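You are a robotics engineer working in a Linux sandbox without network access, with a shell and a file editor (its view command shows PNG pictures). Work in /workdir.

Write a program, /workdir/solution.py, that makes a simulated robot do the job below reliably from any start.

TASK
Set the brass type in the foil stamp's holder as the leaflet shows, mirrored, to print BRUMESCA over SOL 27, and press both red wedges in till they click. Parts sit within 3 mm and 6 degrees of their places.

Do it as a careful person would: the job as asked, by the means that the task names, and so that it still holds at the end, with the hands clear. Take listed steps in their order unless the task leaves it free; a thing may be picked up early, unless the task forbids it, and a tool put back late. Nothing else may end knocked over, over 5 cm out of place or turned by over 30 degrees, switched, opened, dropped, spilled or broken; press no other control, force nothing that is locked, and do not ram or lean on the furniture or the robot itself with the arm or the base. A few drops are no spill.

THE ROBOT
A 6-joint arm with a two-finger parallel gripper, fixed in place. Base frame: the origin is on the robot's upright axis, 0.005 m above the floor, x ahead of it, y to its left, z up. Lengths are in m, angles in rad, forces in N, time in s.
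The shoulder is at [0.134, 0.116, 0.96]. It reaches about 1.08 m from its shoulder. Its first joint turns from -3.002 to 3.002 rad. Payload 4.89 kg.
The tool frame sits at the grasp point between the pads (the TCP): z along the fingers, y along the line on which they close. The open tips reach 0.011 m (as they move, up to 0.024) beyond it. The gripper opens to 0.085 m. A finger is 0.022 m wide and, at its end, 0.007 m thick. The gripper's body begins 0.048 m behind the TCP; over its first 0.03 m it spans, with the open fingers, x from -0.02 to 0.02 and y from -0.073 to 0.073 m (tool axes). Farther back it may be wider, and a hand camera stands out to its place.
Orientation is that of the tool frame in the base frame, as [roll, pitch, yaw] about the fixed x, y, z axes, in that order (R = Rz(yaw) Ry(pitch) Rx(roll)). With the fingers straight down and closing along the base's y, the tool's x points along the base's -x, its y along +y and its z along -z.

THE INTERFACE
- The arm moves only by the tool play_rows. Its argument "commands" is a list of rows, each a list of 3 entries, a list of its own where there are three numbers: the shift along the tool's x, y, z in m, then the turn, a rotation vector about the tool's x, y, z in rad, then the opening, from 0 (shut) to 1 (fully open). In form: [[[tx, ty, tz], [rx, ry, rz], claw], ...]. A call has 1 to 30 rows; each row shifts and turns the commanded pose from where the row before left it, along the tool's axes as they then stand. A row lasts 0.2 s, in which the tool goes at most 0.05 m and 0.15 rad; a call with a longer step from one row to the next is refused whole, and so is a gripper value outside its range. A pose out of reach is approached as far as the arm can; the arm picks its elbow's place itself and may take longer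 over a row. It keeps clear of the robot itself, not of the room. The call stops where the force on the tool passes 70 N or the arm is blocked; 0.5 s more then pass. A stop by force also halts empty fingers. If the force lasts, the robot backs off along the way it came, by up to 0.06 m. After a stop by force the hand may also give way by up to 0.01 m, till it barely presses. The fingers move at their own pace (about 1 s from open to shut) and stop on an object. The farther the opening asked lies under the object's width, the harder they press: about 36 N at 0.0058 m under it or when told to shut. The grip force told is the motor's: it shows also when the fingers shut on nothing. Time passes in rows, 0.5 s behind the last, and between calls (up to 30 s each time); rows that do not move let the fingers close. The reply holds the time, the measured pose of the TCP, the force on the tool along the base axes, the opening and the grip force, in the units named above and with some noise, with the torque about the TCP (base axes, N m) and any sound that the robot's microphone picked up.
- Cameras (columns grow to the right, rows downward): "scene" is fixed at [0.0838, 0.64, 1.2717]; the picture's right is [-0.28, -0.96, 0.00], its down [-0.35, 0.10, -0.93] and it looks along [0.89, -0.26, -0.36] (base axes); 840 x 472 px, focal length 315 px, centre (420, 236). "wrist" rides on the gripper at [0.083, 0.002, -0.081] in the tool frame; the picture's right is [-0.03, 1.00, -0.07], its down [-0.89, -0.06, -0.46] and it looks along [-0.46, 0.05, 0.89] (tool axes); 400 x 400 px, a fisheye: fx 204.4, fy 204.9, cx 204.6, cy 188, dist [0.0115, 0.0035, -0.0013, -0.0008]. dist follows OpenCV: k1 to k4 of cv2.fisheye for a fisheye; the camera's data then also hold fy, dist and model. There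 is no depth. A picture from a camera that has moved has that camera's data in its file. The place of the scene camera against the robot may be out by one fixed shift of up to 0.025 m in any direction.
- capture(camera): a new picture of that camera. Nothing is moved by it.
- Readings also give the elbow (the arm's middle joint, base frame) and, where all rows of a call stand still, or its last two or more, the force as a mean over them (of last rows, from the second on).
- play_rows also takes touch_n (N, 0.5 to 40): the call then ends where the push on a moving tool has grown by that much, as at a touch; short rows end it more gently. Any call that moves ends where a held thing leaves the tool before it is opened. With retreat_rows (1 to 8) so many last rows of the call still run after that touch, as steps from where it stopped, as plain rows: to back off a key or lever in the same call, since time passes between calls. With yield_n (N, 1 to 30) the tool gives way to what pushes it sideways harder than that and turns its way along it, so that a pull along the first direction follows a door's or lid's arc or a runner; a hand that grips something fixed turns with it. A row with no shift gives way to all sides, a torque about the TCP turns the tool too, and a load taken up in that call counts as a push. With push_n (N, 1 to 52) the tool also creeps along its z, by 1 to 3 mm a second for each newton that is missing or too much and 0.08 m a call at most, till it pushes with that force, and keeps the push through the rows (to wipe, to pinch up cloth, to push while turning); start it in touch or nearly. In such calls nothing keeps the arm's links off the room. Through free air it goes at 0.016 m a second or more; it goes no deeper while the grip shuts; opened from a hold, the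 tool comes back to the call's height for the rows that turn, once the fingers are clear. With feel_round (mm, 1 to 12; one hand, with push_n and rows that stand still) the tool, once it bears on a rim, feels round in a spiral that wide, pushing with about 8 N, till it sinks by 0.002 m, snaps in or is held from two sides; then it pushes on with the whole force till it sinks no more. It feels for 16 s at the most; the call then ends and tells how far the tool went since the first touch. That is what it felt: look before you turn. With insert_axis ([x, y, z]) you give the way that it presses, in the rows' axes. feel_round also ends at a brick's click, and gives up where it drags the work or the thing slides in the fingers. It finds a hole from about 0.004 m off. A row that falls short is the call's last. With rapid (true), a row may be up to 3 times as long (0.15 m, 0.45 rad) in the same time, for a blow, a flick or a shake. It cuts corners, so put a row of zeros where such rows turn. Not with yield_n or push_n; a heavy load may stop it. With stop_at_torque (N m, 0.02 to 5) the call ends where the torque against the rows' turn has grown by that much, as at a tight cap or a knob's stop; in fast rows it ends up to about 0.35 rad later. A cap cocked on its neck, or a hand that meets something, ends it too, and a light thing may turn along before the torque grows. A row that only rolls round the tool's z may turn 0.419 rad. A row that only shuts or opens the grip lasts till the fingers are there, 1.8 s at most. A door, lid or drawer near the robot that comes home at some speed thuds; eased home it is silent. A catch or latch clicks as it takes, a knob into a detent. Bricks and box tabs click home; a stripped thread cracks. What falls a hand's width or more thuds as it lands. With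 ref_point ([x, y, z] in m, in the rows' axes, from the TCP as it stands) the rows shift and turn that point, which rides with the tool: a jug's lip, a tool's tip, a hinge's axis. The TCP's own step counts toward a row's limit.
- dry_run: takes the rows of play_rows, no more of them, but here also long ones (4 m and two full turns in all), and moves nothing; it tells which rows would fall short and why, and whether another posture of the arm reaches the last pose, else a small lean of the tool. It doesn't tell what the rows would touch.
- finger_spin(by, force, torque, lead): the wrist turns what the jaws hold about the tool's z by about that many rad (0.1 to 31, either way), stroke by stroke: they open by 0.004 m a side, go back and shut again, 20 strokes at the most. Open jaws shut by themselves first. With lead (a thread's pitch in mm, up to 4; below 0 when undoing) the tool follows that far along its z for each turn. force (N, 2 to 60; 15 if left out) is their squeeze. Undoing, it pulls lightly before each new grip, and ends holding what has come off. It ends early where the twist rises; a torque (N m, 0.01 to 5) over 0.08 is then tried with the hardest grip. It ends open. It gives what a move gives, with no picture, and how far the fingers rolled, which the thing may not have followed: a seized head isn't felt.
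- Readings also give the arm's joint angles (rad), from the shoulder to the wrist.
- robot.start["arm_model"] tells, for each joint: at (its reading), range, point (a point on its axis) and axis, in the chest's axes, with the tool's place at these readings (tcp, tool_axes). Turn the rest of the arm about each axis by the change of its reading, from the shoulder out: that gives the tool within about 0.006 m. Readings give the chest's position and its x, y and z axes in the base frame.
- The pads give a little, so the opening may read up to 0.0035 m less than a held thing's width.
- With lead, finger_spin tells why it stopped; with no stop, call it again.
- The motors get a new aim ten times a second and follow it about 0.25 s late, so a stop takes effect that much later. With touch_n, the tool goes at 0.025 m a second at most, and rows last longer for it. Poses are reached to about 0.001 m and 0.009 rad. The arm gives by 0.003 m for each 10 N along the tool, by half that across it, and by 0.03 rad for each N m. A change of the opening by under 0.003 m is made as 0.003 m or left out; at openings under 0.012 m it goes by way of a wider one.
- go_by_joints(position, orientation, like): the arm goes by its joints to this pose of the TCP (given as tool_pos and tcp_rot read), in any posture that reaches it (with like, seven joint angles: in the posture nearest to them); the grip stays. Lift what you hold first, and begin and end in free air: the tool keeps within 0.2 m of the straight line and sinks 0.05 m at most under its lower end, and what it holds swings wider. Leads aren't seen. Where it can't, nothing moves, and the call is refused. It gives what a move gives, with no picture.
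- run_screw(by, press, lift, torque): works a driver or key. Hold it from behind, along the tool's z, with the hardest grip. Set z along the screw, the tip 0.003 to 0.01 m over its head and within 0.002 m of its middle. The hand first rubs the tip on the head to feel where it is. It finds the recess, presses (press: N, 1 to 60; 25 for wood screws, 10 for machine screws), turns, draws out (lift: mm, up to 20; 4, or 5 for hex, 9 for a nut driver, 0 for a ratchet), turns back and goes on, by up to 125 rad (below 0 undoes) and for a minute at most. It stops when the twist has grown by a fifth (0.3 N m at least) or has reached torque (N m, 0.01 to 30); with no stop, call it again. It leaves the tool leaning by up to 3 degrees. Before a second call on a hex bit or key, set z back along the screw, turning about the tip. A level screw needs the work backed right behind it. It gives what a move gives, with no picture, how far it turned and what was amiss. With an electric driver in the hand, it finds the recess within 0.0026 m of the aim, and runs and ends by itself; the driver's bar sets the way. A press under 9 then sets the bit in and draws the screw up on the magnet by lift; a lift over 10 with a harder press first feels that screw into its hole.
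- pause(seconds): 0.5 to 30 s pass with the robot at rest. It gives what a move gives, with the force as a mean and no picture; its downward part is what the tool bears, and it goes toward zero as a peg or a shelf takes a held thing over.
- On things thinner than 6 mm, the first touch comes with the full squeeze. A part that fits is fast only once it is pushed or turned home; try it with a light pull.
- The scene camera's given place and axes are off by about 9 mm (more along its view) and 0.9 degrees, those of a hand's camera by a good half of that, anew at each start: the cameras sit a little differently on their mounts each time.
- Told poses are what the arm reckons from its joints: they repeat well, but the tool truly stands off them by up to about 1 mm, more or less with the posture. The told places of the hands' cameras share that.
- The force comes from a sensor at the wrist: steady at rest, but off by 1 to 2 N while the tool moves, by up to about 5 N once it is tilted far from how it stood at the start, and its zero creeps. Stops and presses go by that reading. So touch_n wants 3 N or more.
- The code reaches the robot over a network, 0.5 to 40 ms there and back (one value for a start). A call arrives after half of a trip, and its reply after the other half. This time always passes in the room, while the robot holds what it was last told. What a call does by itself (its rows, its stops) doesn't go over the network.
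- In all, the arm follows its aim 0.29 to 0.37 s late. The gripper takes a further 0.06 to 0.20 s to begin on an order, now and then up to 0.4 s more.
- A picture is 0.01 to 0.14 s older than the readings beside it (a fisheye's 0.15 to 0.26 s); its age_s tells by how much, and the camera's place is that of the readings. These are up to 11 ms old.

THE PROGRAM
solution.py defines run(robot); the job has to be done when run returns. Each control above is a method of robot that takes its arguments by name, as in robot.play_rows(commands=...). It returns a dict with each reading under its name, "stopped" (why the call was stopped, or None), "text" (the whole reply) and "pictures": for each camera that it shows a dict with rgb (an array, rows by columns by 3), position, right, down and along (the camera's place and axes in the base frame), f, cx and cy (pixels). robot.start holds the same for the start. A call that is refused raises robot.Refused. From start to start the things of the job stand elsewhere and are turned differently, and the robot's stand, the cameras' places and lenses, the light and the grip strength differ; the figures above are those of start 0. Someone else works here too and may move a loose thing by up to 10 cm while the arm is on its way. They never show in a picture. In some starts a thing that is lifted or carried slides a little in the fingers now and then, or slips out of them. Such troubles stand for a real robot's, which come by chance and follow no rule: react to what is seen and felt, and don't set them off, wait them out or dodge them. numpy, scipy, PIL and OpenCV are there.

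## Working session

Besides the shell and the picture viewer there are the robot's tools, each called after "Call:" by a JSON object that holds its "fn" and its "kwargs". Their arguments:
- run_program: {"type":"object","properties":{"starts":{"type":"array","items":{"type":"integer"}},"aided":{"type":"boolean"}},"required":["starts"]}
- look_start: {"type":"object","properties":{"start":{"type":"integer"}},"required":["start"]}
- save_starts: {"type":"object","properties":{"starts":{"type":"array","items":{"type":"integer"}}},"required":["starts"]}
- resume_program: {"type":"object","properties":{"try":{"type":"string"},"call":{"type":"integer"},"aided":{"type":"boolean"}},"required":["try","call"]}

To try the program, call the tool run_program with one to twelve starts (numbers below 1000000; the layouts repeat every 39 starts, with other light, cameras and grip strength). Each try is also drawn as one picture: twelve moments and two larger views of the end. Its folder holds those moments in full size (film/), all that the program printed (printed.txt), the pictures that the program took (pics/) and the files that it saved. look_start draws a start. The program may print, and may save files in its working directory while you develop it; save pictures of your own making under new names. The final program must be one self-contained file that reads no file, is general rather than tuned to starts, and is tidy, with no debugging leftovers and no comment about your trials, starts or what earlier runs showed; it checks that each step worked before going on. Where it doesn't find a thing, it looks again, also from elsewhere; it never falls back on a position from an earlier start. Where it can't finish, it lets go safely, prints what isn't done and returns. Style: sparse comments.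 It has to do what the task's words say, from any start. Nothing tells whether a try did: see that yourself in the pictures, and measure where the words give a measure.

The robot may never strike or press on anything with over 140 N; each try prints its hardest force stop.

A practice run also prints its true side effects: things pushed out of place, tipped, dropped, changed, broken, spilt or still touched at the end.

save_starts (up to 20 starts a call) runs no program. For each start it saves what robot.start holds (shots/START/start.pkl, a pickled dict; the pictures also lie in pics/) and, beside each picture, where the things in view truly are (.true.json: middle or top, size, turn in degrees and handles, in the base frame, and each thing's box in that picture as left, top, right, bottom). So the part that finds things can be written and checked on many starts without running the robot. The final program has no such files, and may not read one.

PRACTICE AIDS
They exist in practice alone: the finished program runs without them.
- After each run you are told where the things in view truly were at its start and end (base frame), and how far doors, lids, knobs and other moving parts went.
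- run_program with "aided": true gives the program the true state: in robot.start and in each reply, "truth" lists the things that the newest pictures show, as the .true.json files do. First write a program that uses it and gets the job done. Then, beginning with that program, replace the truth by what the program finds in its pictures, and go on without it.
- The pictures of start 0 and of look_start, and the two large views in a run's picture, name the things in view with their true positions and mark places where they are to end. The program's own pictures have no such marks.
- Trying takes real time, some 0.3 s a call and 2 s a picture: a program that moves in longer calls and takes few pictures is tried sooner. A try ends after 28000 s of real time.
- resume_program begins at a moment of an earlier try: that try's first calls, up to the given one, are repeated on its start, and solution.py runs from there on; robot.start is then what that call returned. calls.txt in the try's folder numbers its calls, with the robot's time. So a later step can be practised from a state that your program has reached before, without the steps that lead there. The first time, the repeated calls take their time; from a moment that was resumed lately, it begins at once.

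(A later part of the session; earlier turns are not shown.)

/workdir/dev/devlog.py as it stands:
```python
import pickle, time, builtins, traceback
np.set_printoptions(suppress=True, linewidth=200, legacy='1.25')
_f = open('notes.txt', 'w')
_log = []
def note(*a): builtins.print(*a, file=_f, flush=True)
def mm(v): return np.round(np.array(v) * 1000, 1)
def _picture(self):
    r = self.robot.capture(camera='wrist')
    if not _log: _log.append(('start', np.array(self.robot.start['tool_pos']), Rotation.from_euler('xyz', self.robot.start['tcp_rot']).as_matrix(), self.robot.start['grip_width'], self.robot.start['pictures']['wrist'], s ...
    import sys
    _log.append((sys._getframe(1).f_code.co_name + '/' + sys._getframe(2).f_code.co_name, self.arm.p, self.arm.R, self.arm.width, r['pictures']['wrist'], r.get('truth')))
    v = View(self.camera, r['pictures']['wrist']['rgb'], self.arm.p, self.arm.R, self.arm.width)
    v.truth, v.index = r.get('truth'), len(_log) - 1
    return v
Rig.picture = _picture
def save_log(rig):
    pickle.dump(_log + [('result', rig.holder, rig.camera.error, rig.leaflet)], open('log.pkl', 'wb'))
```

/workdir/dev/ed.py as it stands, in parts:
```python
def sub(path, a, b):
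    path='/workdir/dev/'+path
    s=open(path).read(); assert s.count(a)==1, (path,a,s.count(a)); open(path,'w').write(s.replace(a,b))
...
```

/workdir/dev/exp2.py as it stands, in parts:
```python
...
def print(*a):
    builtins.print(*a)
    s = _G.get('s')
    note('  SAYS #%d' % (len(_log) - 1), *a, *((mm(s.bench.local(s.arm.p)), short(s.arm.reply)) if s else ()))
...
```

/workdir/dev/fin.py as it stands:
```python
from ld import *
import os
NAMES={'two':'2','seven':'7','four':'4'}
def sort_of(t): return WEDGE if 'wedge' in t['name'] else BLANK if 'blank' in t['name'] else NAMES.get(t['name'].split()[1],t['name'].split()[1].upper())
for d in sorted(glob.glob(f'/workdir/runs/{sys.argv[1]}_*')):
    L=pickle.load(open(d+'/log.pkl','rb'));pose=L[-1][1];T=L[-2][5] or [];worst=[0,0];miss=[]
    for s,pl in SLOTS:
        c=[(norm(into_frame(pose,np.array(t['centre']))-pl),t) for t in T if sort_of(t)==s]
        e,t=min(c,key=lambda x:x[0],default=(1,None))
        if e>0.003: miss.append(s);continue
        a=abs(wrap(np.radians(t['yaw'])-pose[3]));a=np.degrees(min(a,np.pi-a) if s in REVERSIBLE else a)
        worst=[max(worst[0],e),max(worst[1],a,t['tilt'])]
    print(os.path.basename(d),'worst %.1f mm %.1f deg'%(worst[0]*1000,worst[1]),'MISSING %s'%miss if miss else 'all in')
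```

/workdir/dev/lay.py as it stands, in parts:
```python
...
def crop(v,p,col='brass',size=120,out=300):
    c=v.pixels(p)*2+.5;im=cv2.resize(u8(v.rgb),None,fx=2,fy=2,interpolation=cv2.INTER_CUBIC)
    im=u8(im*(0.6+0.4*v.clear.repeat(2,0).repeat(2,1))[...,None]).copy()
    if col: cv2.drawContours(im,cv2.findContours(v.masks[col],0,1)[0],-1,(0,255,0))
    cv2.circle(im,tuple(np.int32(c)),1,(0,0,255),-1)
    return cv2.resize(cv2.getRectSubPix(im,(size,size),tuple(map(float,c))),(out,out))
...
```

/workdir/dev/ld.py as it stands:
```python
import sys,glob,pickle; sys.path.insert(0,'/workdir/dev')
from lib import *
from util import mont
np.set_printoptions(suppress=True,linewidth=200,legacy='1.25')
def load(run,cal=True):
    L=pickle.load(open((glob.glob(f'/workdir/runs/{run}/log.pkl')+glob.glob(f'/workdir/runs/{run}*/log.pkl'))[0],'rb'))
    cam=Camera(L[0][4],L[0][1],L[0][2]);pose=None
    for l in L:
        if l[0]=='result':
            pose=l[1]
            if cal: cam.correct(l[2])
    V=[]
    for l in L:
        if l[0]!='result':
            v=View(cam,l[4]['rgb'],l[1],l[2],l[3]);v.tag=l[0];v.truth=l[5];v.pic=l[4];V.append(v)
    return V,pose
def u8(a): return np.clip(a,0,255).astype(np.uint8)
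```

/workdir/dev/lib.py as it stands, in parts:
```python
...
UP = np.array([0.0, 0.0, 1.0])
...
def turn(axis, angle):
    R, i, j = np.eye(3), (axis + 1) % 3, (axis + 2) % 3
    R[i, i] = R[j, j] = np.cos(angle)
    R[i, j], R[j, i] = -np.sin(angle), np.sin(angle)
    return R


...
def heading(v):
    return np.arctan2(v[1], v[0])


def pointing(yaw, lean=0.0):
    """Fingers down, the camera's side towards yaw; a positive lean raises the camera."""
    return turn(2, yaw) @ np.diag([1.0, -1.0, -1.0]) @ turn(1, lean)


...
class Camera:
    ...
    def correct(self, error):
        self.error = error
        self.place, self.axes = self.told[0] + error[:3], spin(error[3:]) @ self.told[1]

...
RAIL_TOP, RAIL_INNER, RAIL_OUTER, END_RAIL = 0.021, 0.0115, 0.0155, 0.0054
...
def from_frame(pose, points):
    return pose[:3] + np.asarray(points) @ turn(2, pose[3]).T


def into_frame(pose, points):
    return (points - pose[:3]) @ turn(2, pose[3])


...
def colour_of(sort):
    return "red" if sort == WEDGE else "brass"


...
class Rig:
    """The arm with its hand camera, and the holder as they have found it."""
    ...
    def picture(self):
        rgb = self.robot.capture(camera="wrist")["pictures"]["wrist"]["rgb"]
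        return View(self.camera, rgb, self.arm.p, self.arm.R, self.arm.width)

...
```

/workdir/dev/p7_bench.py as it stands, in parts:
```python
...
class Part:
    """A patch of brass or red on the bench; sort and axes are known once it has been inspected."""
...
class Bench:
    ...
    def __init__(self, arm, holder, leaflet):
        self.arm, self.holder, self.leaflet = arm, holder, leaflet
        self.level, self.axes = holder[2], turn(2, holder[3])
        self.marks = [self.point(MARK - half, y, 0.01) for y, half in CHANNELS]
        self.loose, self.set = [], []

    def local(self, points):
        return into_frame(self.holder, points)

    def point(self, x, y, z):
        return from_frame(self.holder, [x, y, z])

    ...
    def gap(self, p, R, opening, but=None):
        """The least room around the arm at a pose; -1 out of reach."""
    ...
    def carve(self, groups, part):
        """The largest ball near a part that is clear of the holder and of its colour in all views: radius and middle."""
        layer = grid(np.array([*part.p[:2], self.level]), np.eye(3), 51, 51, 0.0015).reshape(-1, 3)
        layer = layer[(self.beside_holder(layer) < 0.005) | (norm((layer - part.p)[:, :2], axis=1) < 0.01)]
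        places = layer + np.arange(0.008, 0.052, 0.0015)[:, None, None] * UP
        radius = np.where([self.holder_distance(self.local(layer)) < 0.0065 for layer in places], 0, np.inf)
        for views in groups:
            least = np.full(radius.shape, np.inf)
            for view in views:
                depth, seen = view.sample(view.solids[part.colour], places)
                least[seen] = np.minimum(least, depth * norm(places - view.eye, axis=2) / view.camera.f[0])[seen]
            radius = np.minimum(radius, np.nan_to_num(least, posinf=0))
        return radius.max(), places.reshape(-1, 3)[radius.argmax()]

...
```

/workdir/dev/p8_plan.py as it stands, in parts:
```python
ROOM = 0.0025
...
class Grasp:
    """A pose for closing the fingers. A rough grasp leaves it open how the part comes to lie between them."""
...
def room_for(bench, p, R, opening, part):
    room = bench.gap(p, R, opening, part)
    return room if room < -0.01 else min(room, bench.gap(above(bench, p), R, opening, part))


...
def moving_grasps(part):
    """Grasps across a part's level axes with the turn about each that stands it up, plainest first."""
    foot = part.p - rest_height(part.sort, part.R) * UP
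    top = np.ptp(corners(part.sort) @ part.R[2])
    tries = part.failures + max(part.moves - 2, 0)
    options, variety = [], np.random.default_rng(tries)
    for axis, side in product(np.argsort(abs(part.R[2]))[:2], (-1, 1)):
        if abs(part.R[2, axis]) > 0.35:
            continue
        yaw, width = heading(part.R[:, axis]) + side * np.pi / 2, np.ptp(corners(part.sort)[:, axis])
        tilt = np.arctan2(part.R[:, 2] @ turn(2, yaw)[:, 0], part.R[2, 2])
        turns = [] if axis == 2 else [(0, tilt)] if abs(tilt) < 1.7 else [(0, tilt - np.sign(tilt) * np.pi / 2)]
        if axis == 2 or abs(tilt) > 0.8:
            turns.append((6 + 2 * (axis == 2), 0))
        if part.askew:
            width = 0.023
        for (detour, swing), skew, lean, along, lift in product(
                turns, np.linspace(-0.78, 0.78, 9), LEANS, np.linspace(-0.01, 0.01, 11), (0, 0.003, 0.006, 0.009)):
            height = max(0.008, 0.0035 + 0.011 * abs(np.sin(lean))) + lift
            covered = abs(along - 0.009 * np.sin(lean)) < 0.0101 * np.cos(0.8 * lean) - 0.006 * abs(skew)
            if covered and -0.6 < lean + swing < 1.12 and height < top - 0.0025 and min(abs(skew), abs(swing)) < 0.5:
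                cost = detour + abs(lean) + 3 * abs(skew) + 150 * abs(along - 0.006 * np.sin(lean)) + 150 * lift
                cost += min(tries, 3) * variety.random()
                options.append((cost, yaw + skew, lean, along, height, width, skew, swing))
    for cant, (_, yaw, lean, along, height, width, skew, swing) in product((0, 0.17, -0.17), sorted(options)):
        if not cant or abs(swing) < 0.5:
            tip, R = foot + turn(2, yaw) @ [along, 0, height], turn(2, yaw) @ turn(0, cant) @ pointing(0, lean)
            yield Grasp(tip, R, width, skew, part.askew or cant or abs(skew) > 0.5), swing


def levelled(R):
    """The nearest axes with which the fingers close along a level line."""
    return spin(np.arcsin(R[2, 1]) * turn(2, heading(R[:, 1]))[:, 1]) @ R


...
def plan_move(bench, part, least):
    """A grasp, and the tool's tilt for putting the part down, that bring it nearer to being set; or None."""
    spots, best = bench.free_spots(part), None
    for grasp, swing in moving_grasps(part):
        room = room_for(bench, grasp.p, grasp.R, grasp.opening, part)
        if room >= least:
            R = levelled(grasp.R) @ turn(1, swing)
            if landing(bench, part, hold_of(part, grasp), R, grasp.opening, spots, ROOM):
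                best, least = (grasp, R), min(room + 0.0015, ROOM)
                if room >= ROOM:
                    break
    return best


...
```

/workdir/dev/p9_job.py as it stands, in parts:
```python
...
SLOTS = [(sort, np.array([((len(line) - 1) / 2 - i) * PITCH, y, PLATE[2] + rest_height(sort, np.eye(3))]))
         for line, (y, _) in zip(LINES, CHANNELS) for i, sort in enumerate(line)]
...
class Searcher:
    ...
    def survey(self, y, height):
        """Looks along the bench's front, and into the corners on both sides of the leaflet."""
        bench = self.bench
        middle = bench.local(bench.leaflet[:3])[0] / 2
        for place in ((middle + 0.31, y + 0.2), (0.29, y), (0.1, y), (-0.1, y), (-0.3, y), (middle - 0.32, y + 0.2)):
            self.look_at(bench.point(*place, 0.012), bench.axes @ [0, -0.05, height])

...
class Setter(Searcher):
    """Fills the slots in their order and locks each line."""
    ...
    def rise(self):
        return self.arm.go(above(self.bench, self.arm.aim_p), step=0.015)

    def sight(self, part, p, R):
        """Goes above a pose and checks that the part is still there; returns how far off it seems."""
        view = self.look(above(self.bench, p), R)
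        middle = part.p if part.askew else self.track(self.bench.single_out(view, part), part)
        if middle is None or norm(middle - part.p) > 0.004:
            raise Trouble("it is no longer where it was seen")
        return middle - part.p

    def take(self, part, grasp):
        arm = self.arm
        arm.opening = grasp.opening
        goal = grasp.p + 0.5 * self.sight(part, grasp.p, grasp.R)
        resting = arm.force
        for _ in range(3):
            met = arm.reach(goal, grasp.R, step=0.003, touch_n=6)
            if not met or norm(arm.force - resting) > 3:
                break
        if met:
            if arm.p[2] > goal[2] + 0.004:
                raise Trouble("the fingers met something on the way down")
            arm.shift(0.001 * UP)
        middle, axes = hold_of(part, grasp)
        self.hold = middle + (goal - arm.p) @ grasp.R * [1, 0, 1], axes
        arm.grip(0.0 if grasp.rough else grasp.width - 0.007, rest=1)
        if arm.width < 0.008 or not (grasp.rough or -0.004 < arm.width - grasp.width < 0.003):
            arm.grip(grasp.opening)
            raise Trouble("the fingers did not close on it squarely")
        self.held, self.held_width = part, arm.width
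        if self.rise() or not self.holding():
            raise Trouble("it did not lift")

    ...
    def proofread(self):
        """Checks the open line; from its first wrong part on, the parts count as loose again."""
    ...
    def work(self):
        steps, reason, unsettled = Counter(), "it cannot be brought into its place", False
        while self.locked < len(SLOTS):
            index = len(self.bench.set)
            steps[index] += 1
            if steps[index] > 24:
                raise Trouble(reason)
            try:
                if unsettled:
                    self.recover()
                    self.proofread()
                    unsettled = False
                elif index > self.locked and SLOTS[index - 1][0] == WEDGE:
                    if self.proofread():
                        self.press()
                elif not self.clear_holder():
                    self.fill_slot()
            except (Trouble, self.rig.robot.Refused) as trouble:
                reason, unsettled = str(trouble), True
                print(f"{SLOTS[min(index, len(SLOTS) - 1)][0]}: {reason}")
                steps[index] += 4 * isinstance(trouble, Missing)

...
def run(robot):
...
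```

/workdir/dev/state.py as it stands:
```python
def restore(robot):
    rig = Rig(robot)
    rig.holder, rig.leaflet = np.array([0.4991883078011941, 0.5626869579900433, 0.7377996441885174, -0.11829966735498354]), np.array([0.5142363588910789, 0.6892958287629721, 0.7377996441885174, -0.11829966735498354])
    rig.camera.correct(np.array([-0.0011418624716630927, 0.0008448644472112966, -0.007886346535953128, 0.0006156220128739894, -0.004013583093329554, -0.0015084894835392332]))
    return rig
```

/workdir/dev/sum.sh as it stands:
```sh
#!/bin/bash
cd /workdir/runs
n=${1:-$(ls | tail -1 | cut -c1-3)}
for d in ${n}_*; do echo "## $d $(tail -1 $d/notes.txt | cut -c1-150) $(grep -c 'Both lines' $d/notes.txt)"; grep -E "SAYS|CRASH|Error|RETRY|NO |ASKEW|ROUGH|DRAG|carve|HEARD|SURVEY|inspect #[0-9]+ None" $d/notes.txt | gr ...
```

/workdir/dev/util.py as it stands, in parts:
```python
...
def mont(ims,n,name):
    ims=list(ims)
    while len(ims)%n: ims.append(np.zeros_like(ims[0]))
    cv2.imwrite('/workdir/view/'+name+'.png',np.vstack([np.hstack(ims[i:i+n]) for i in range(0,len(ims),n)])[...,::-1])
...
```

Call:
{"fn": "run_program", "kwargs": {"starts": [24,25,26,27,28], "aided": true}}

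```text
start 24: the program ran to its end; ended at 689 s after 390 calls; force stops 0; side effects: none; picture: runs/023_start24/film.png
truly, at the start (base frame, m): letter b slug middle [0.344, 0.519, 0.746], turned -175.0 degrees; letter r slug middle [0.582, 0.197, 0.746], turned -13.0 degrees; letter u slug middle [0.469, 0.406, 0.746], turned -170.0 degrees; letter m slug middle [0.638, 0.11, 0.746], turned 127.0 degrees; letter e slug middle [0.713, 0.185, 0.746], turned 162.0 degrees; letter s slug middle [0.313, 0.47, 0.746], turned -177.0 degrees; letter c slug middle [0.722, 0.299, 0.746], turned -176.0 degrees; letter a slug middle [0.689, 0.153, 0.746], turned 34.0 degrees; letter s slug middle [0.529, 0.241, 0.746], turned -32.0 degrees; letter o slug middle [0.359, 0.423, 0.746], turned 85.0 degrees; letter l slug middle [0.742, 0.127, 0.746], turned 60.0 degrees; blank slug middle [0.415, 0.486, 0.744], turned 84.0 degrees; figure two slug middle [0.43, 0.427, 0.746], turned 131.0 degrees; figure seven slug middle [0.889, 0.142, 0.746], turned 173.0 degrees; locking wedge middle [0.498, 0.207, 0.742], turned 79.0 degrees; locking wedge middle [0.821, 0.107, 0.742], turned 95.0 degrees
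truly, at the end (base frame, m): letter b slug middle [0.672, 0.292, 0.758], turned -38.0 degrees; letter r slug middle [0.659, 0.301, 0.758], turned -38.0 degrees; letter u slug middle [0.646, 0.312, 0.758], turned -38.0 degrees; letter m slug middle [0.633, 0.321, 0.758], turned -38.0 degrees; letter e slug middle [0.62, 0.331, 0.758], turned -39.0 degrees; letter s slug middle [0.625, 0.259, 0.758], turned -38.0 degrees; letter c slug middle [0.595, 0.352, 0.758], turned -38.0 degrees; letter a slug middle [0.582, 0.362, 0.758], turned -38.0 degrees; letter s slug middle [0.608, 0.342, 0.758], turned 142.0 degrees; letter o slug middle [0.612, 0.269, 0.758], turned 142.0 degrees; letter l slug middle [0.6, 0.279, 0.758], turned -38.0 degrees; blank slug middle [0.587, 0.289, 0.756], turned 142.0 degrees; figure two slug middle [0.575, 0.299, 0.758], turned -38.0 degrees; figure seven slug middle [0.561, 0.309, 0.758], turned -38.0 degrees; locking wedge middle [0.569, 0.372, 0.757], turned -38.0 degrees; locking wedge middle [0.549, 0.32, 0.757], turned -38.0 degrees
Both lines are set and locked.

start 25: the program ran to its end; ended at 770 s after 487 calls; force stops 0; side effects: none; picture: runs/023_start25/film.png
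truly, at the start (base frame, m): letter b slug middle [0.573, 0.504, 0.752], turned 65.0 degrees; letter r slug middle [0.858, 0.379, 0.752], turned 7.0 degrees; letter u slug middle [0.547, 0.271, 0.752], turned 51.0 degrees; letter m slug middle [0.455, 0.371, 0.752], turned 85.0 degrees; letter e slug middle [0.43, 0.424, 0.752], turned 15.0 degrees; letter s slug middle [0.742, 0.264, 0.752], turned 96.0 degrees; letter c slug middle [0.381, 0.644, 0.752], turned -48.0 degrees; letter a slug middle [0.624, 0.516, 0.752], turned -128.0 degrees; letter s slug middle [0.5, 0.457, 0.752], turned 46.0 degrees; letter o slug middle [0.589, 0.328, 0.752], turned 37.0 degrees; letter l slug middle [0.562, 0.774, 0.752], turned -151.0 degrees; blank slug middle [0.674, 0.51, 0.749], turned 74.0 degrees; figure two slug middle [0.815, 0.405, 0.752], turned 100.0 degrees; figure seven slug middle [0.823, 0.26, 0.752], turned -91.0 degrees; locking wedge middle [0.805, 0.185, 0.748], turned 165.0 degrees; locking wedge middle [0.473, 0.531, 0.748], turned 137.0 degrees
truly, at the end (base frame, m): letter b slug middle [0.745, 0.381, 0.764], turned -40.0 degrees; letter r slug middle [0.734, 0.392, 0.764], turned -40.0 degrees; letter u slug middle [0.721, 0.403, 0.764], turned -40.0 degrees; letter m slug middle [0.709, 0.413, 0.764], turned -40.0 degrees; letter e slug middle [0.657, 0.284, 0.752], turned -40.0 degrees; letter s slug middle [0.668, 0.448, 0.766], turned 142.0 degrees; letter c slug middle [0.653, 0.46, 0.766], turned -36.0 degrees; letter a slug middle [0.624, 0.516, 0.752], turned -128.0 degrees; letter s slug middle [0.5, 0.457, 0.752], turned 46.0 degrees; letter o slug middle [0.589, 0.328, 0.752], turned 37.0 degrees; letter l slug middle [0.562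, 0.774, 0.752], turned -151.0 degrees; blank slug middle [0.674, 0.51, 0.749], turned 74.0 degrees; figure two slug middle [0.815, 0.405, 0.752], turned 100.0 degrees; figure seven slug middle [0.823, 0.26, 0.752], turned -91.0 degrees; locking wedge middle [0.805, 0.185, 0.748], turned 165.0 degrees; locking wedge middle [0.473, 0.531, 0.748], turned 137.0 degrees
C: it has slipped out of the fingers
C: it has slipped out of the fingers
C: the fingers did not close on it squarely
S: it did not lift
E: the fingers did not close on it squarely
E: the fingers did not close on it squarely
E: the fingers met something on the way down
E: the fingers did not close on it squarely
E: the fingers did not close on it squarely
E: the fingers did not close on it squarely
E: the fingers did not close on it squarely
E: it did not lift
E: the fingers did not close on it squarely
E: the fingers met something on the way down
E: the fingers did not close on it squarely
E: it did not lift
Not done: it did not lift.
Still to set: E, S, C, A, wedge, S, O, L, blank, 2, 7, wedge
Wedges still to press: 2

start 26: the program ran to its end; ended at 695 s after 390 calls; force stops 0; side effects: none; picture: runs/023_start26/film.png
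truly, at the start (base frame, m): letter b slug middle [0.71, 0.742, 0.746], turned 77.0 degrees; letter r slug middle [0.176, 0.566, 0.746], turned 170.0 degrees; letter u slug middle [0.669, 0.446, 0.746], turned -45.0 degrees; letter m slug middle [0.213, 0.626, 0.746], turned -93.0 degrees; letter e slug middle [0.414, 0.447, 0.746], turned 75.0 degrees; letter s slug middle [0.545, 0.439, 0.746], turned 174.0 degrees; letter c slug middle [0.55, 0.478, 0.746], turned 0.0 degrees; letter a slug middle [0.094, 0.467, 0.746], turned -27.0 degrees; letter s slug middle [0.147, 0.76, 0.746], turned -160.0 degrees; letter o slug middle [0.119, 0.694, 0.746], turned 86.0 degrees; letter l slug middle [0.324, 0.453, 0.746], turned -104.0 degrees; blank slug middle [0.487, 0.383, 0.743], turned 70.0 degrees; figure two slug middle [0.183, 0.505, 0.746], turned -113.0 degrees; figure seven slug middle [0.625, 0.471, 0.746], turned -176.0 degrees; locking wedge middle [0.211, 0.546, 0.742], turned -166.0 degrees; locking wedge middle [0.593, 0.53, 0.742], turned 159.0 degrees
truly, at the end (base frame, m): letter b slug middle [0.483, 0.584, 0.758], turned -6.0 degrees; letter r slug middle [0.467, 0.585, 0.758], turned -6.0 degrees; letter u slug middle [0.451, 0.586, 0.758], turned -6.0 degrees; letter m slug middle [0.435, 0.588, 0.758], turned -5.0 degrees; letter e slug middle [0.419, 0.589, 0.758], turned -6.0 degrees; letter s slug middle [0.403, 0.591, 0.758], turned -6.0 degrees; letter c slug middle [0.386, 0.592, 0.758], turned -5.0 degrees; letter a slug middle [0.37, 0.595, 0.758], turned -6.0 degrees; letter s slug middle [0.462, 0.531, 0.758], turned -5.0 degrees; letter o slug middle [0.446, 0.532, 0.758], turned 175.0 degrees; letter l slug middle [0.43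, 0.534, 0.758], turned -5.0 degrees; blank slug middle [0.414, 0.535, 0.755], turned 175.0 degrees; figure two slug middle [0.397, 0.537, 0.758], turned -6.0 degrees; figure seven slug middle [0.381, 0.539, 0.758], turned -5.0 degrees; locking wedge middle [0.365, 0.541, 0.756], turned -5.0 degrees; locking wedge middle [0.354, 0.596, 0.756], turned -6.0 degrees
Both lines are set and locked.

start 27: the program ran to its end; ended at 711 s after 402 calls; force stops 0; side effects: none; picture: runs/023_start27/film.png
truly, at the start (base frame, m): letter b slug middle [0.732, -0.307, 0.749], turned -18.0 degrees; letter r slug middle [0.822, -0.381, 0.749], turned 95.0 degrees; letter u slug middle [0.88, 0.252, 0.749], turned -165.0 degrees; letter m slug middle [0.656, 0.055, 0.749], turned 90.0 degrees; letter e slug middle [0.571, 0.188, 0.749], turned 40.0 degrees; letter s slug middle [0.713, -0.223, 0.749], turned -27.0 degrees; letter c slug middle [0.962, -0.319, 0.749], turned 41.0 degrees; letter a slug middle [0.714, -0.023, 0.749], turned -88.0 degrees; letter s slug middle [0.896, -0.071, 0.749], turned -174.0 degrees; letter o slug middle [0.677, -0.195, 0.749], turned 168.0 degrees; letter l slug middle [0.805, -0.417, 0.749], turned -74.0 degrees; blank slug middle [0.603, 0.027, 0.746], turned 16.0 degrees; figure two slug middle [0.677, -0.148, 0.749], turned 122.0 degrees; figure seven slug middle [0.857, -0.284, 0.749], turned -162.0 degrees; locking wedge middle [0.643, -0.084, 0.745], turned -96.0 degrees; locking wedge middle [0.868, 0.116, 0.745], turned 171.0 degrees
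truly, at the end (base frame, m): letter b slug middle [0.859, -0.146, 0.761], turned -78.0 degrees; letter r slug middle [0.856, -0.13, 0.761], turned -78.0 degrees; letter u slug middle [0.853, -0.114, 0.761], turned -78.0 degrees; letter m slug middle [0.85, -0.099, 0.761], turned -78.0 degrees; letter e slug middle [0.846, -0.082, 0.761], turned -78.0 degrees; letter s slug middle [0.803, -0.141, 0.761], turned 102.0 degrees; letter c slug middle [0.84, -0.05, 0.761], turned -78.0 degrees; letter a slug middle [0.836, -0.034, 0.761], turned -78.0 degrees; letter s slug middle [0.843, -0.067, 0.761], turned -78.0 degrees; letter o slug middle [0.8, -0.125, 0.761], turned -78.0 degrees; letter l slug middle [0.797, -0.11, 0.761], turned -78.0 degrees; blank slug middle [0.794, -0.094, 0.758], turned 102.0 degrees; figure two slug middle [0.79, -0.078, 0.761], turned -78.0 degrees; figure seven slug middle [0.787, -0.062, 0.761], turned -78.0 degrees; locking wedge middle [0.833, -0.018, 0.76], turned -78.0 degrees; locking wedge middle [0.783, -0.045, 0.76], turned -78.0 degrees
Both lines are set and locked.

start 28: the program ran to its end; ended at 695 s after 399 calls; force stops 0; side effects: none; picture: runs/023_start28/film.png
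truly, at the start (base frame, m): letter b slug middle [0.43, 0.395, 0.748], turned 53.0 degrees; letter r slug middle [0.955, 0.123, 0.748], turned -136.0 degrees; letter u slug middle [0.375, 0.494, 0.748], turned 92.0 degrees; letter m slug middle [0.608, 0.241, 0.748], turned -116.0 degrees; letter e slug middle [0.636, 0.178, 0.748], turned 93.0 degrees; letter s slug middle [0.253, 0.462, 0.748], turned -25.0 degrees; letter c slug middle [0.594, 0.204, 0.748], turned -110.0 degrees; letter a slug middle [0.795, 0.042, 0.748], turned -72.0 degrees; letter s slug middle [0.542, 0.136, 0.748], turned 38.0 degrees; letter o slug middle [0.791, -0.013, 0.748], turned -106.0 degrees; letter l slug middle [0.895, 0.187, 0.748], turned -23.0 degrees; blank slug middle [0.53, 0.371, 0.745], turned -13.0 degrees; figure two slug middle [0.516, 0.601, 0.748], turned -13.0 degrees; figure seven slug middle [0.394, 0.335, 0.748], turned -45.0 degrees; locking wedge middle [0.491, 0.322, 0.744], turned -97.0 degrees; locking wedge middle [0.702, 0.015, 0.744], turned -111.0 degrees
truly, at the end (base frame, m): letter b slug middle [0.716, 0.267, 0.76], turned -42.0 degrees; letter r slug middle [0.704, 0.278, 0.76], turned -42.0 degrees; letter u slug middle [0.692, 0.288, 0.76], turned -41.0 degrees; letter m slug middle [0.68, 0.299, 0.76], turned -41.0 degrees; letter e slug middle [0.668, 0.309, 0.76], turned -41.0 degrees; letter s slug middle [0.668, 0.237, 0.76], turned 139.0 degrees; letter c slug middle [0.643, 0.331, 0.76], turned -41.0 degrees; letter a slug middle [0.631, 0.342, 0.76], turned -42.0 degrees; letter s slug middle [0.656, 0.321, 0.76], turned 139.0 degrees; letter o slug middle [0.657, 0.248, 0.76], turned -41.0 degrees; letter l slug middle [0.644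, 0.258, 0.76], turned -41.0 degrees; blank slug middle [0.632, 0.269, 0.757], turned 139.0 degrees; figure two slug middle [0.62, 0.279, 0.76], turned -41.0 degrees; figure seven slug middle [0.608, 0.29, 0.76], turned -41.0 degrees; locking wedge middle [0.619, 0.353, 0.759], turned -42.0 degrees; locking wedge middle [0.595, 0.302, 0.759], turned -42.0 degrees
Both lines are set and locked.
```

```bash
cd /workdir; dev/sum.sh 023 14 150; ./py dev/fin.py 023
```

```text
## 023_start24 END 689.1 111 35 1
  SURVEY #80 (0.04, 0.19) 6
## 023_start25 END 769.9 174 55 0
  SAYS #42 C: it has slipped out of the fingers [-55.4  27.1  85. ] 241.5 f[0.1, -0.6, 0.4] w0.0111 stopped in row 9: the held thing left the tool; th
  SAYS #57 C: it has slipped out of the fingers [-40.9  27.   84.9] 314.0 f[-0.2, 0.0, -0.5] w0.0132 stopped in row 8: the held thing left the tool; t
    carve #64 brass 9.7 [-31.9  21.   32. ] [1, 2, 2]
  inspect #64 slug ASKEW [-31.9  21.   32. ] [0. 0. 1.] [('letter c slug', [-3.3, -2.7, 6.5], 54)] 12
  take [ 0.45  0.64  0.79 -0.    0.    2.59] ROUGH skew 0.0 w 23.0 34.0 room 2.6 grip 0.0
  SAYS #65 C: the fingers did not close on it squarely [-31.1  24.8  62.6] 346.9 f[-0.1, -0.6, 0.1] w0.034 
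  sits #66 5 NO 
  sits #67 5 NO 
  sits #68 5 NO 
  sits #69 5 NO 
    carve #74 brass 13.1 [-16.8  24.1  30.5] [1, 2, 2]
  inspect #74 slug ASKEW [-16.8  24.1  30.5] [0. 0. 1.] [('letter s slug', [-5.8, -3.2, 4.0], 45)] 14
  take [ 0.43  0.65  0.79 -0.    0.   -1.13] ROUGH skew 0.0 w 23.0 19.9 room 4.2 grip 38.6
    carve #81 brass 12.1 [-14.8  27.6  29. ] [1, 2, 2]
## 023_start26 END 694.8 107 35 1
## 023_start27 END 710.7 110 36 1
## 023_start28 END 695.1 109 35 1
  sits #66 0 NO 
023_start24 worst 1.8 mm 1.0 deg all in
023_start25 worst 1.4 mm 0.5 deg MISSING ['E', 'S', 'C', 'A', 'wedge', 'S', 'O', 'L', 'blank', '2', '7', 'wedge']
023_start26 worst 2.1 mm 0.5 deg all in
023_start27 worst 2.2 mm 0.0 deg all in
023_start28 worst 1.7 mm 0.6 deg all in
```

```bash
cd /workdir && grep -n -A60 "SAYS #57" runs/023_start25/notes.txt | grep -v "sits\|==\|carve" | cut -c1-150; cat > /tmp/a.py <<'E'
from lay import *
V,pose=load('023_start25')
ims=[]
for i in (60,61,62,63,64,65,70,71,72,73,74,75,77,80,81,82,87,90):
    im=crop(V[i],from_frame(pose,[-0.022,0.027,0.025]),None,240,256);cv2.putText(im,f'{i}',(4,14),0,0.45,(255,0,0));ims.append(im)
for i in (60,70,77,87):
    print(i,[(t['name'][7],(into_frame(pose,np.array(t['centre']))*1000).round().tolist(),t['tilt']) for t in V[i].truth if norm(into_frame(pose,np.array(t['centre']))-[-0.03,0.027,0.02])<0.04])
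mont(ims,6,'a')
E
./py /tmp/a.py
```

```text
41:  SAYS #57 C: it has slipped out of the fingers [-40.9  27.   84.9] 314.0 f[-0.2, 0.0, -0.5] w0.0132 stopped in row 8: the held thing left the tool
43-  inspect #64 slug ASKEW [-31.9  21.   32. ] [0. 0. 1.] [('letter c slug', [-3.3, -2.7, 6.5], 54)] 12
44-  take [ 0.45  0.64  0.79 -0.    0.    2.59] ROUGH skew 0.0 w 23.0 34.0 room 2.6 grip 0.0
45-  SAYS #65 C: the fingers did not close on it squarely [-31.1  24.8  62.6] 346.9 f[-0.1, -0.6, 0.1] w0.034 
51-  inspect #74 slug ASKEW [-16.8  24.1  30.5] [0. 0. 1.] [('letter s slug', [-5.8, -3.2, 4.0], 45)] 14
52-  take [ 0.43  0.65  0.79 -0.    0.   -1.13] ROUGH skew 0.0 w 23.0 19.9 room 4.2 grip 38.6
54-  inspect #81 slug ASKEW [-14.8  27.6  29. ] [0. 0. 1.] [('letter s slug', [0.0, 0.3, 3.5], 58)] 14
55-  take [ 0.43  0.65  0.79 -0.    0.   -1.12] ROUGH skew 0.0 w 23.0 0.0 room 4.5 grip 31.2
56-  SAYS #82 S: it did not lift [-17.   27.9  76.9] 411.1 f[0.0, -0.5, 0.0] w0.0 stopped in row 3: the held thing left the tool; the commanded pose i
62-  inspect #92 slug ASKEW [-15.3  28.5  29. ] [0. 0. 1.] [('letter s slug', [0.1, 0.2, 3.5], 56)] 15
63-  take [ 0.43  0.65  0.79 -0.    0.    2.22] ROUGH skew 0.0 w 23.0 34.0 room 4.9 grip 0.1
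64-  SAYS #93 E: the fingers did not close on it squarely [-16.4  30.1  61.8] 446.8 f[-0.2, -0.5, -0.3] w0.034 
66-  inspect #99 slug ASKEW [-17.2  24.9  29. ] [0. 0. 1.] [('letter s slug', [-3.6, -1.2, 3.5], 53)] 14
67-  take [0.34 0.66 0.79 0.13 0.27 2.01] ROUGH skew 0.0 w 23.0 34.0 room 4.6 grip 0.0
68-  SAYS #100 E: the fingers did not close on it squarely [-10.1  27.4  62.5] 477.3 f[0.0, -1.0, 0.2] w0.034 
70-  inspect #106 slug ASKEW [-27.   24.3  29. ] [0. 0. 1.] [('letter s slug', [-4.5, -0.3, 3.5], 57)] 15
71-  take [ 0.44  0.64  0.79 -0.    0.    0.31] ROUGH skew 0.0 w 23.0 34.0 room 4.9 grip 0.1
72-  SAYS #107 E: the fingers met something on the way down [-27.   27.1  62.1] 503.3 f[-0.3, -0.1, 0.3] w0.034 stopped in row 3: the force on the too
73-  inspect #109 None  [-49.3  26.6  12. ] None [('letter c slug', [-5.9, 6.8, -13.5], 55)] 15
75-  inspect #114 slug ASKEW [-26.1  26.1  29. ] [0. 0. 1.] [('letter s slug', [-2.5, 0.4, 3.5], 57)] 15
76-  take [ 0.45  0.64  0.79 -0.    0.    1.97] ROUGH skew 0.0 w 23.0 34.9 room 4.9 grip 0.0
77-  SAYS #115 E: the fingers did not close on it squarely [-27.1  29.   63.7] 532.9 f[0.2, 0.6, 2.9] w0.0349 
79-  inspect #121 slug ASKEW [-20.7  26.   29. ] [0. 0. 1.] [('letter s slug', [-2.6, -1.1, 3.5], 55)] 15
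80-  take [ 0.44  0.65  0.79 -0.    0.    1.78] ROUGH skew 0.0 w 23.0 34.0 room 4.9 grip 0.1
81-  SAYS #122 E: the fingers did not close on it squarely [-21.1  29.6  63. ] 562.8 f[-0.3, -0.4, -0.4] w0.034 
83-  inspect #128 slug ASKEW [-21.7  26.4  29. ] [0. 0. 1.] [('letter s slug', [-2.1, -1.2, 3.5], 54)] 14
84-  take [0.34 0.65 0.79 0.09 0.29 1.87] ROUGH skew 0.0 w 23.0 34.0 room 4.6 grip 0.4
85-  SAYS #129 E: the fingers did not close on it squarely [-14.   27.   61.5] 591.7 f[0.5, -0.9, 1.3] w0.034 
87-  inspect #135 slug ASKEW [-26.9  24.3  30.5] [0. 0. 1.] [('letter s slug', [-4.4, -2.4, 5.0], 54)] 16
88-  take [ 0.44  0.64  0.79 -0.    0.   -1.35] ROUGH skew 0.0 w 23.0 34.0 room 3.4 grip 0.0
89-  SAYS #136 E: the fingers did not close on it squarely [-26.4  27.4  63.6] 625.5 f[-0.2, 0.3, 0.3] w0.034 
91-  inspect #142 slug ASKEW [-43.3  23.1  29. ] [0. 0. 1.] [('letter c slug', [-0.7, -3.6, 3.5], 58)] 15
92-  take [ 0.46  0.64  0.79 -0.    0.   -0.82] ROUGH skew 0.2 w 23.0 0.0 room 3.1 grip 30.9
93-  SAYS #143 E: it did not lift [-43.6  22.9  78. ] 649.9 f[0.1, -0.1, 0.1] w0.0 stopped in row 3: the held thing left the tool; the commanded pose 
95-  inspect #150 slug ASKEW [-26.7  26.9  29. ] [0. 0. 1.] [('letter s slug', [-2.5, -0.6, 3.5], 51)] 15
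96-  take [ 0.45  0.65  0.79 -0.    0.    1.89] ROUGH skew 0.0 w 23.0 34.0 room 4.9 grip 0.1
97-  SAYS #151 E: the fingers did not close on it squarely [-27.2  29.4  63.1] 680.3 f[0.3, -0.1, 0.2] w0.034 
99-  inspect #157 slug ASKEW [-27.2  25.5  29. ] [0. 0. 1.] [('letter s slug', [-3.8, -0.3, 3.5], 56)] 15
100-  take [ 0.44  0.65  0.79 -0.    0.    0.14] ROUGH skew 0.0 w 23.0 34.0 room 4.9 grip 0.0
101-  SAYS #158 E: the fingers met something on the way down [-26.5  27.7  61.6] 709.2 f[0.1, 0.2, 1.7] w0.034 stopped in row 3: the force on the tool
60 [('e', [2.0, 27.0, 23.0], 0), ('s', [-15.0, 27.0, 23.0], 0), ('c', [-31.0, 25.0, 25.0], 54)]
70 [('e', [2.0, 27.0, 23.0], 0), ('s', [-14.0, 30.0, 26.0], 45), ('c', [-34.0, 27.0, 25.0], 55)]
77 [('s', [-15.0, 27.0, 25.0], 58), ('c', [-34.0, 27.0, 25.0], 55)]
87 [('s', [-15.0, 28.0, 25.0], 56), ('c', [-35.0, 26.0, 25.0], 56)]
```

View /workdir/view/a.png

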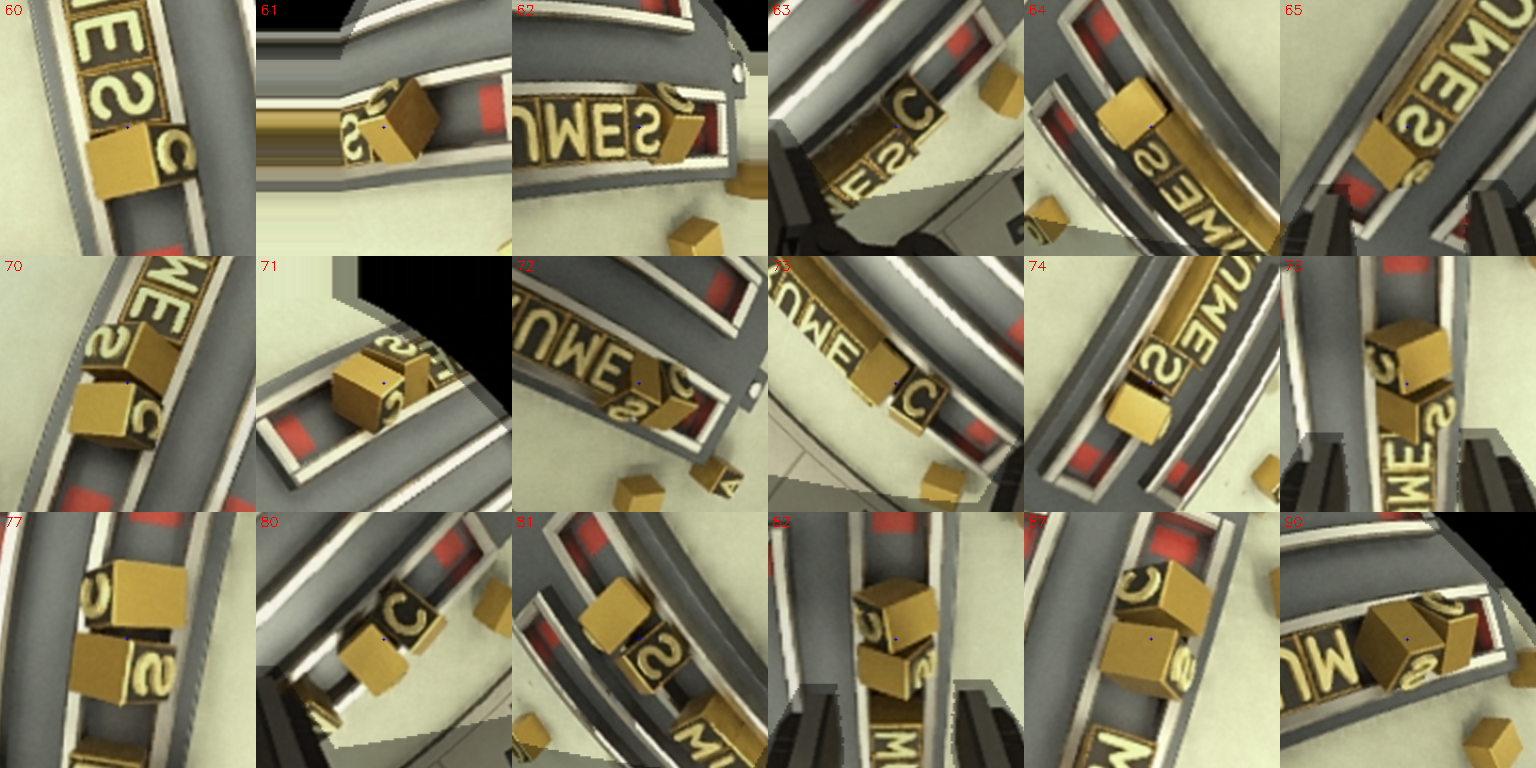

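```bash
cd /workdir && ./py - <<'E'
from ed import *
sub('p8_plan.py','''        if part.askew:
            width = 0.023
''','')
sub('p8_plan.py','part.askew or cant or abs(skew) > 0.5), swing','cant or abs(skew) > 0.5), swing')
sub('p8_plan.py','''def levelled(R):''','''def rough_grasps(bench, part):
    """Wide, deep grasps for a part whose attitude is not known, plainest first."""
    over_rails = bench.level + RAIL_TOP + ROOM + 1e-4
    heights = [z for z in over_rails + 0.003 * np.arange(-7, 9) if -0.0105 < z - part.p[2] < 0.002]
    options, variety = [], np.random.default_rng(bench.setbacks)
    for eighth, lean, along, z, opening in product(range(8), (0, -0.3, 0.3), np.linspace(-0.01, 0.01, 11), heights, (0.044, 0.036)):
        cost = eighth % 2 * 2 + 4 * abs(lean) + 100 * abs(along) + 400 * z - 100 * opening
        options.append((cost + 0.5 * part.failures * variety.random(), eighth, lean, along, z, opening))
    for _, eighth, lean, along, z, opening in sorted(options):
        yaw = heading(part.R[:, 0]) + eighth * np.pi / 4
        grasp = Grasp(part.p * [1, 1, 0] + turn(2, yaw) @ [along, 0, z + 0.011 * abs(lean)], pointing(yaw, lean), 0.018, rough=True)
        grasp.opening = opening
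        yield grasp, 0.0


def levelled(R):''')
sub('p8_plan.py','''    for grasp, swing in moving_grasps(part):
        room = room_for(bench, grasp.p, grasp.R, grasp.opening, part)
        if room >= least:
''','''    for grasp, swing in rough_grasps(bench, part) if part.askew else moving_grasps(part):
        room = room_for(bench, grasp.p, grasp.R, grasp.opening, part)
        if room >= least and bench.gap(grasp.p, grasp.R, grasp.width, part) >= least:
''')
sub('p7_bench.py','''        self.loose, self.set = [], []
''','''        self.loose, self.set = [], []
        self.setbacks = 0
''')
sub('p7_bench.py','''        return radius.max(), places.reshape(-1, 3)[radius.argmax()]''','''        # Of several parts in a row, the one at the line's open end comes first.
        best = np.argmax(radius - 0.25 * self.local(places)[..., 0] + (radius > 0.65 * radius.max()))
        return radius.flat[best], places.reshape(-1, 3)[best]''')
sub('p9_job.py','''        goal = grasp.p + 0.5 * self.sight(part, grasp.p, grasp.R)
''','''        goal = grasp.p + 0.5 * self.sight(part, grasp.p, grasp.R) - 0.5 * ROOM * part.askew * UP
''')
sub('p9_job.py','''                reason, unsettled = str(trouble), True
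''','''                reason, unsettled = str(trouble), True
                self.bench.setbacks += 1
''')
E
cat > dev/mkres.sh <<'E'
#!/bin/bash
# mkres.sh RUN NSET LOCKED STOP : builds a solution that resumes the job
cd /workdir
./py - "$@" <<'P'
import pickle,sys
L=pickle.load(open(f'runs/{sys.argv[1]}/log.pkl','rb'))[-1]
open('dev/state.py','w').write(f'''def run(robot):
    robot.start = {{**robot.start, **robot.capture(camera='wrist')}}
    rig = Rig(robot)
    rig.holder, rig.leaflet = np.array({L[1].tolist()}), np.array({L[3].tolist()})
    rig.camera.correct(np.array({L[2].tolist()}))
    s = Setter(rig); b = s.bench
    v = rig.picture()
    for so, pl in SLOTS[:{sys.argv[2]}]:
        q = Part(colour_of(so), b.point(*pl), v); q.sort, q.R = so, b.axes; b.set.append(q)
    s.locked = {sys.argv[3]}
    s.rise()
    s.survey(-0.02, 0.21)
    fill = s.fill_slot
    class Stop(Exception): pass
    def fill2():
        if len(b.set) >= {sys.argv[4]}: raise Stop
        fill()
    s.fill_slot = fill2
    try:
        s.proofread()
        s.work()
    except Stop: print('reached')
    except Trouble as t: print('GAVE UP', t)
''')
P
dev/build.sh dev/devlog.py dev/state.py dev/exp2.py
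E
chmod +x dev/mkres.sh; dev/mkres.sh 023_start25 6 0 7; grep -E " (314\.0|411\.1) " runs/023_start25/calls.txt
```

```text
187 314.0 s play_rows
253 411.1 s play_rows
```

Call:
{"fn": "resume_program", "kwargs": {"try": "023_start25", "call": 187, "aided": true}}

```text
start 25: the program ran to its end; ended at 436 s after 76 calls; force stops 0; side effects: none; picture: runs/024_start25/film.png
truly, at the start (base frame, m): letter b slug middle [0.573, 0.504, 0.752], turned 65.0 degrees; letter r slug middle [0.858, 0.379, 0.752], turned 7.0 degrees; letter u slug middle [0.547, 0.271, 0.752], turned 51.0 degrees; letter m slug middle [0.455, 0.371, 0.752], turned 85.0 degrees; letter e slug middle [0.43, 0.424, 0.752], turned 15.0 degrees; letter s slug middle [0.742, 0.264, 0.752], turned 96.0 degrees; letter c slug middle [0.381, 0.644, 0.752], turned -48.0 degrees; letter a slug middle [0.624, 0.516, 0.752], turned -128.0 degrees; letter s slug middle [0.5, 0.457, 0.752], turned 46.0 degrees; letter o slug middle [0.589, 0.328, 0.752], turned 37.0 degrees; letter l slug middle [0.562, 0.774, 0.752], turned -151.0 degrees; blank slug middle [0.674, 0.51, 0.749], turned 74.0 degrees; figure two slug middle [0.815, 0.405, 0.752], turned 100.0 degrees; figure seven slug middle [0.823, 0.26, 0.752], turned -91.0 degrees; locking wedge middle [0.805, 0.185, 0.748], turned 165.0 degrees; locking wedge middle [0.473, 0.531, 0.748], turned 137.0 degrees
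truly, at the end (base frame, m): letter b slug middle [0.745, 0.381, 0.764], turned -40.0 degrees; letter r slug middle [0.734, 0.392, 0.764], turned -40.0 degrees; letter u slug middle [0.721, 0.403, 0.764], turned -40.0 degrees; letter m slug middle [0.709, 0.413, 0.764], turned -41.0 degrees; letter e slug middle [0.697, 0.423, 0.764], turned -41.0 degrees; letter s slug middle [0.685, 0.434, 0.764], turned 138.0 degrees; letter c slug middle [0.671, 0.445, 0.764], turned -40.0 degrees; letter a slug middle [0.624, 0.516, 0.752], turned -128.0 degrees; letter s slug middle [0.5, 0.457, 0.752], turned 46.0 degrees; letter o slug middle [0.589, 0.328, 0.752], turned 37.0 degrees; letter l slug middle [0.562, 0.774, 0.752], turned -151.0 degrees; blank slug middle [0.674, 0.51, 0.749], turned 74.0 degrees; figure two slug middle [0.815, 0.405, 0.752], turned 100.0 degrees; figure seven slug middle [0.823, 0.26, 0.752], turned -91.0 degrees; locking wedge middle [0.805, 0.185, 0.748], turned 165.0 degrees; locking wedge middle [0.473, 0.531, 0.748], turned 137.0 degrees
reached
```

```bash
cd /workdir && cut -c1-170 runs/024*/notes.txt | head -40; dev/mkres.sh 023_start25 4 0 7
```

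```text
holder [ 0.6783  0.4036  0.7405 -0.7067] [-0.007   0.0019  0.0044 -0.0011  0.0034 -0.0038] [  0.  127.5   0. ]
  SURVEY #7 (-0.02, 0.21) 12
    carve #13 brass 9.5 [-31.4  25.2  29. ] [1, 2, 2]
  inspect #13 slug ASKEW [-31.4  25.2  29. ] [0. 0. 1.] [('letter c slug', [-0.2, 0.2, 3.5], 54)] 12
  take [ 0.46  0.64  0.79 -0.    0.    2.03] ROUGH skew 0.0 w 18.0 28.8 room 6.2 grip 39.2
== 6 C 370.2
  inspect #20 slug  [  57.8 -112.7   10. ] [0. 1. 0.] [('letter c slug', [0.0, -0.6, 0.5], 90)] 12
  take [ 0.1   0.43  0.77 -0.35  0.34  0.73]  skew 0.0 w 16.0 16.0 room 4.1 grip 25.4
== 6 C 408.3
  inspect #23 C  [  58.1 -105.8   12. ] [0. 0. 1.] [('letter c slug', [-0.3, -0.6, 0.5], 0)] 12
  take [ 0.24  0.54  0.78 -0.    0.    0.26]  skew 0.0 w 20.0 19.9 room 13.4 grip 29.9
  insert #25 seat [[-3.8, 0.4, -0.1]] 
  SAYS #26 reached [44.  25.5 81.8] 435.8 f[-0.5, -0.4, 0.0] w0.0399 
END 435.8 27 7
```

Call:
{"fn": "resume_program", "kwargs": {"try": "023_start25", "call": 253, "aided": true}}

```text
start 25: the program ran to its end; ended at 1869 s after 942 calls; force stops 0; side effects: none; picture: runs/025_start25/film.png
truly, at the start (base frame, m): letter b slug middle [0.573, 0.504, 0.752], turned 65.0 degrees; letter r slug middle [0.858, 0.379, 0.752], turned 7.0 degrees; letter u slug middle [0.547, 0.271, 0.752], turned 51.0 degrees; letter m slug middle [0.455, 0.371, 0.752], turned 85.0 degrees; letter e slug middle [0.43, 0.424, 0.752], turned 15.0 degrees; letter s slug middle [0.742, 0.264, 0.752], turned 96.0 degrees; letter c slug middle [0.381, 0.644, 0.752], turned -48.0 degrees; letter a slug middle [0.624, 0.516, 0.752], turned -128.0 degrees; letter s slug middle [0.5, 0.457, 0.752], turned 46.0 degrees; letter o slug middle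 [0.589, 0.328, 0.752], turned 37.0 degrees; letter l slug middle [0.562, 0.774, 0.752], turned -151.0 degrees; blank slug middle [0.674, 0.51, 0.749], turned 74.0 degrees; figure two slug middle [0.815, 0.405, 0.752], turned 100.0 degrees; figure seven slug middle [0.823, 0.26, 0.752], turned -91.0 degrees; locking wedge middle [0.805, 0.185, 0.748], turned 165.0 degrees; locking wedge middle [0.473, 0.531, 0.748], turned 137.0 degrees
truly, at the end (base frame, m): letter b slug middle [0.745, 0.382, 0.764], turned -40.0 degrees; letter r slug middle [0.734, 0.392, 0.764], turned -40.0 degrees; letter u slug middle [0.721, 0.402, 0.764], turned -40.0 degrees; letter m slug middle [0.709, 0.413, 0.764], turned -40.0 degrees; letter e slug middle [0.696, 0.423, 0.764], turned -41.0 degrees; letter s slug middle [0.684, 0.434, 0.764], turned -41.0 degrees; letter c slug middle [0.672, 0.444, 0.764], turned -41.0 degrees; letter a slug middle [0.624, 0.516, 0.752], turned -128.0 degrees; letter s slug middle [0.5, 0.457, 0.752], turned 46.0 degrees; letter o slug middle [0.589, 0.328, 0.752], turned 37.0 degrees; letter l slug middle [0.562, 0.774, 0.752], turned -151.0 degrees; blank slug middle [0.521, 0.34, 0.749], turned 37.0 degrees; figure two slug middle [0.815, 0.405, 0.752], turned 100.0 degrees; figure seven slug middle [0.823, 0.26, 0.752], turned -91.0 degrees; locking wedge middle [0.805, 0.185, 0.748], turned 165.0 degrees; locking wedge middle [0.473, 0.531, 0.748], turned 137.0 degrees
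R: it did not lift
U: it did not lift
U: it has slipped out of the fingers
U: the fingers did not close on it squarely
U: it has slipped out of the fingers
E: it has slipped out of the fingers
reached
```

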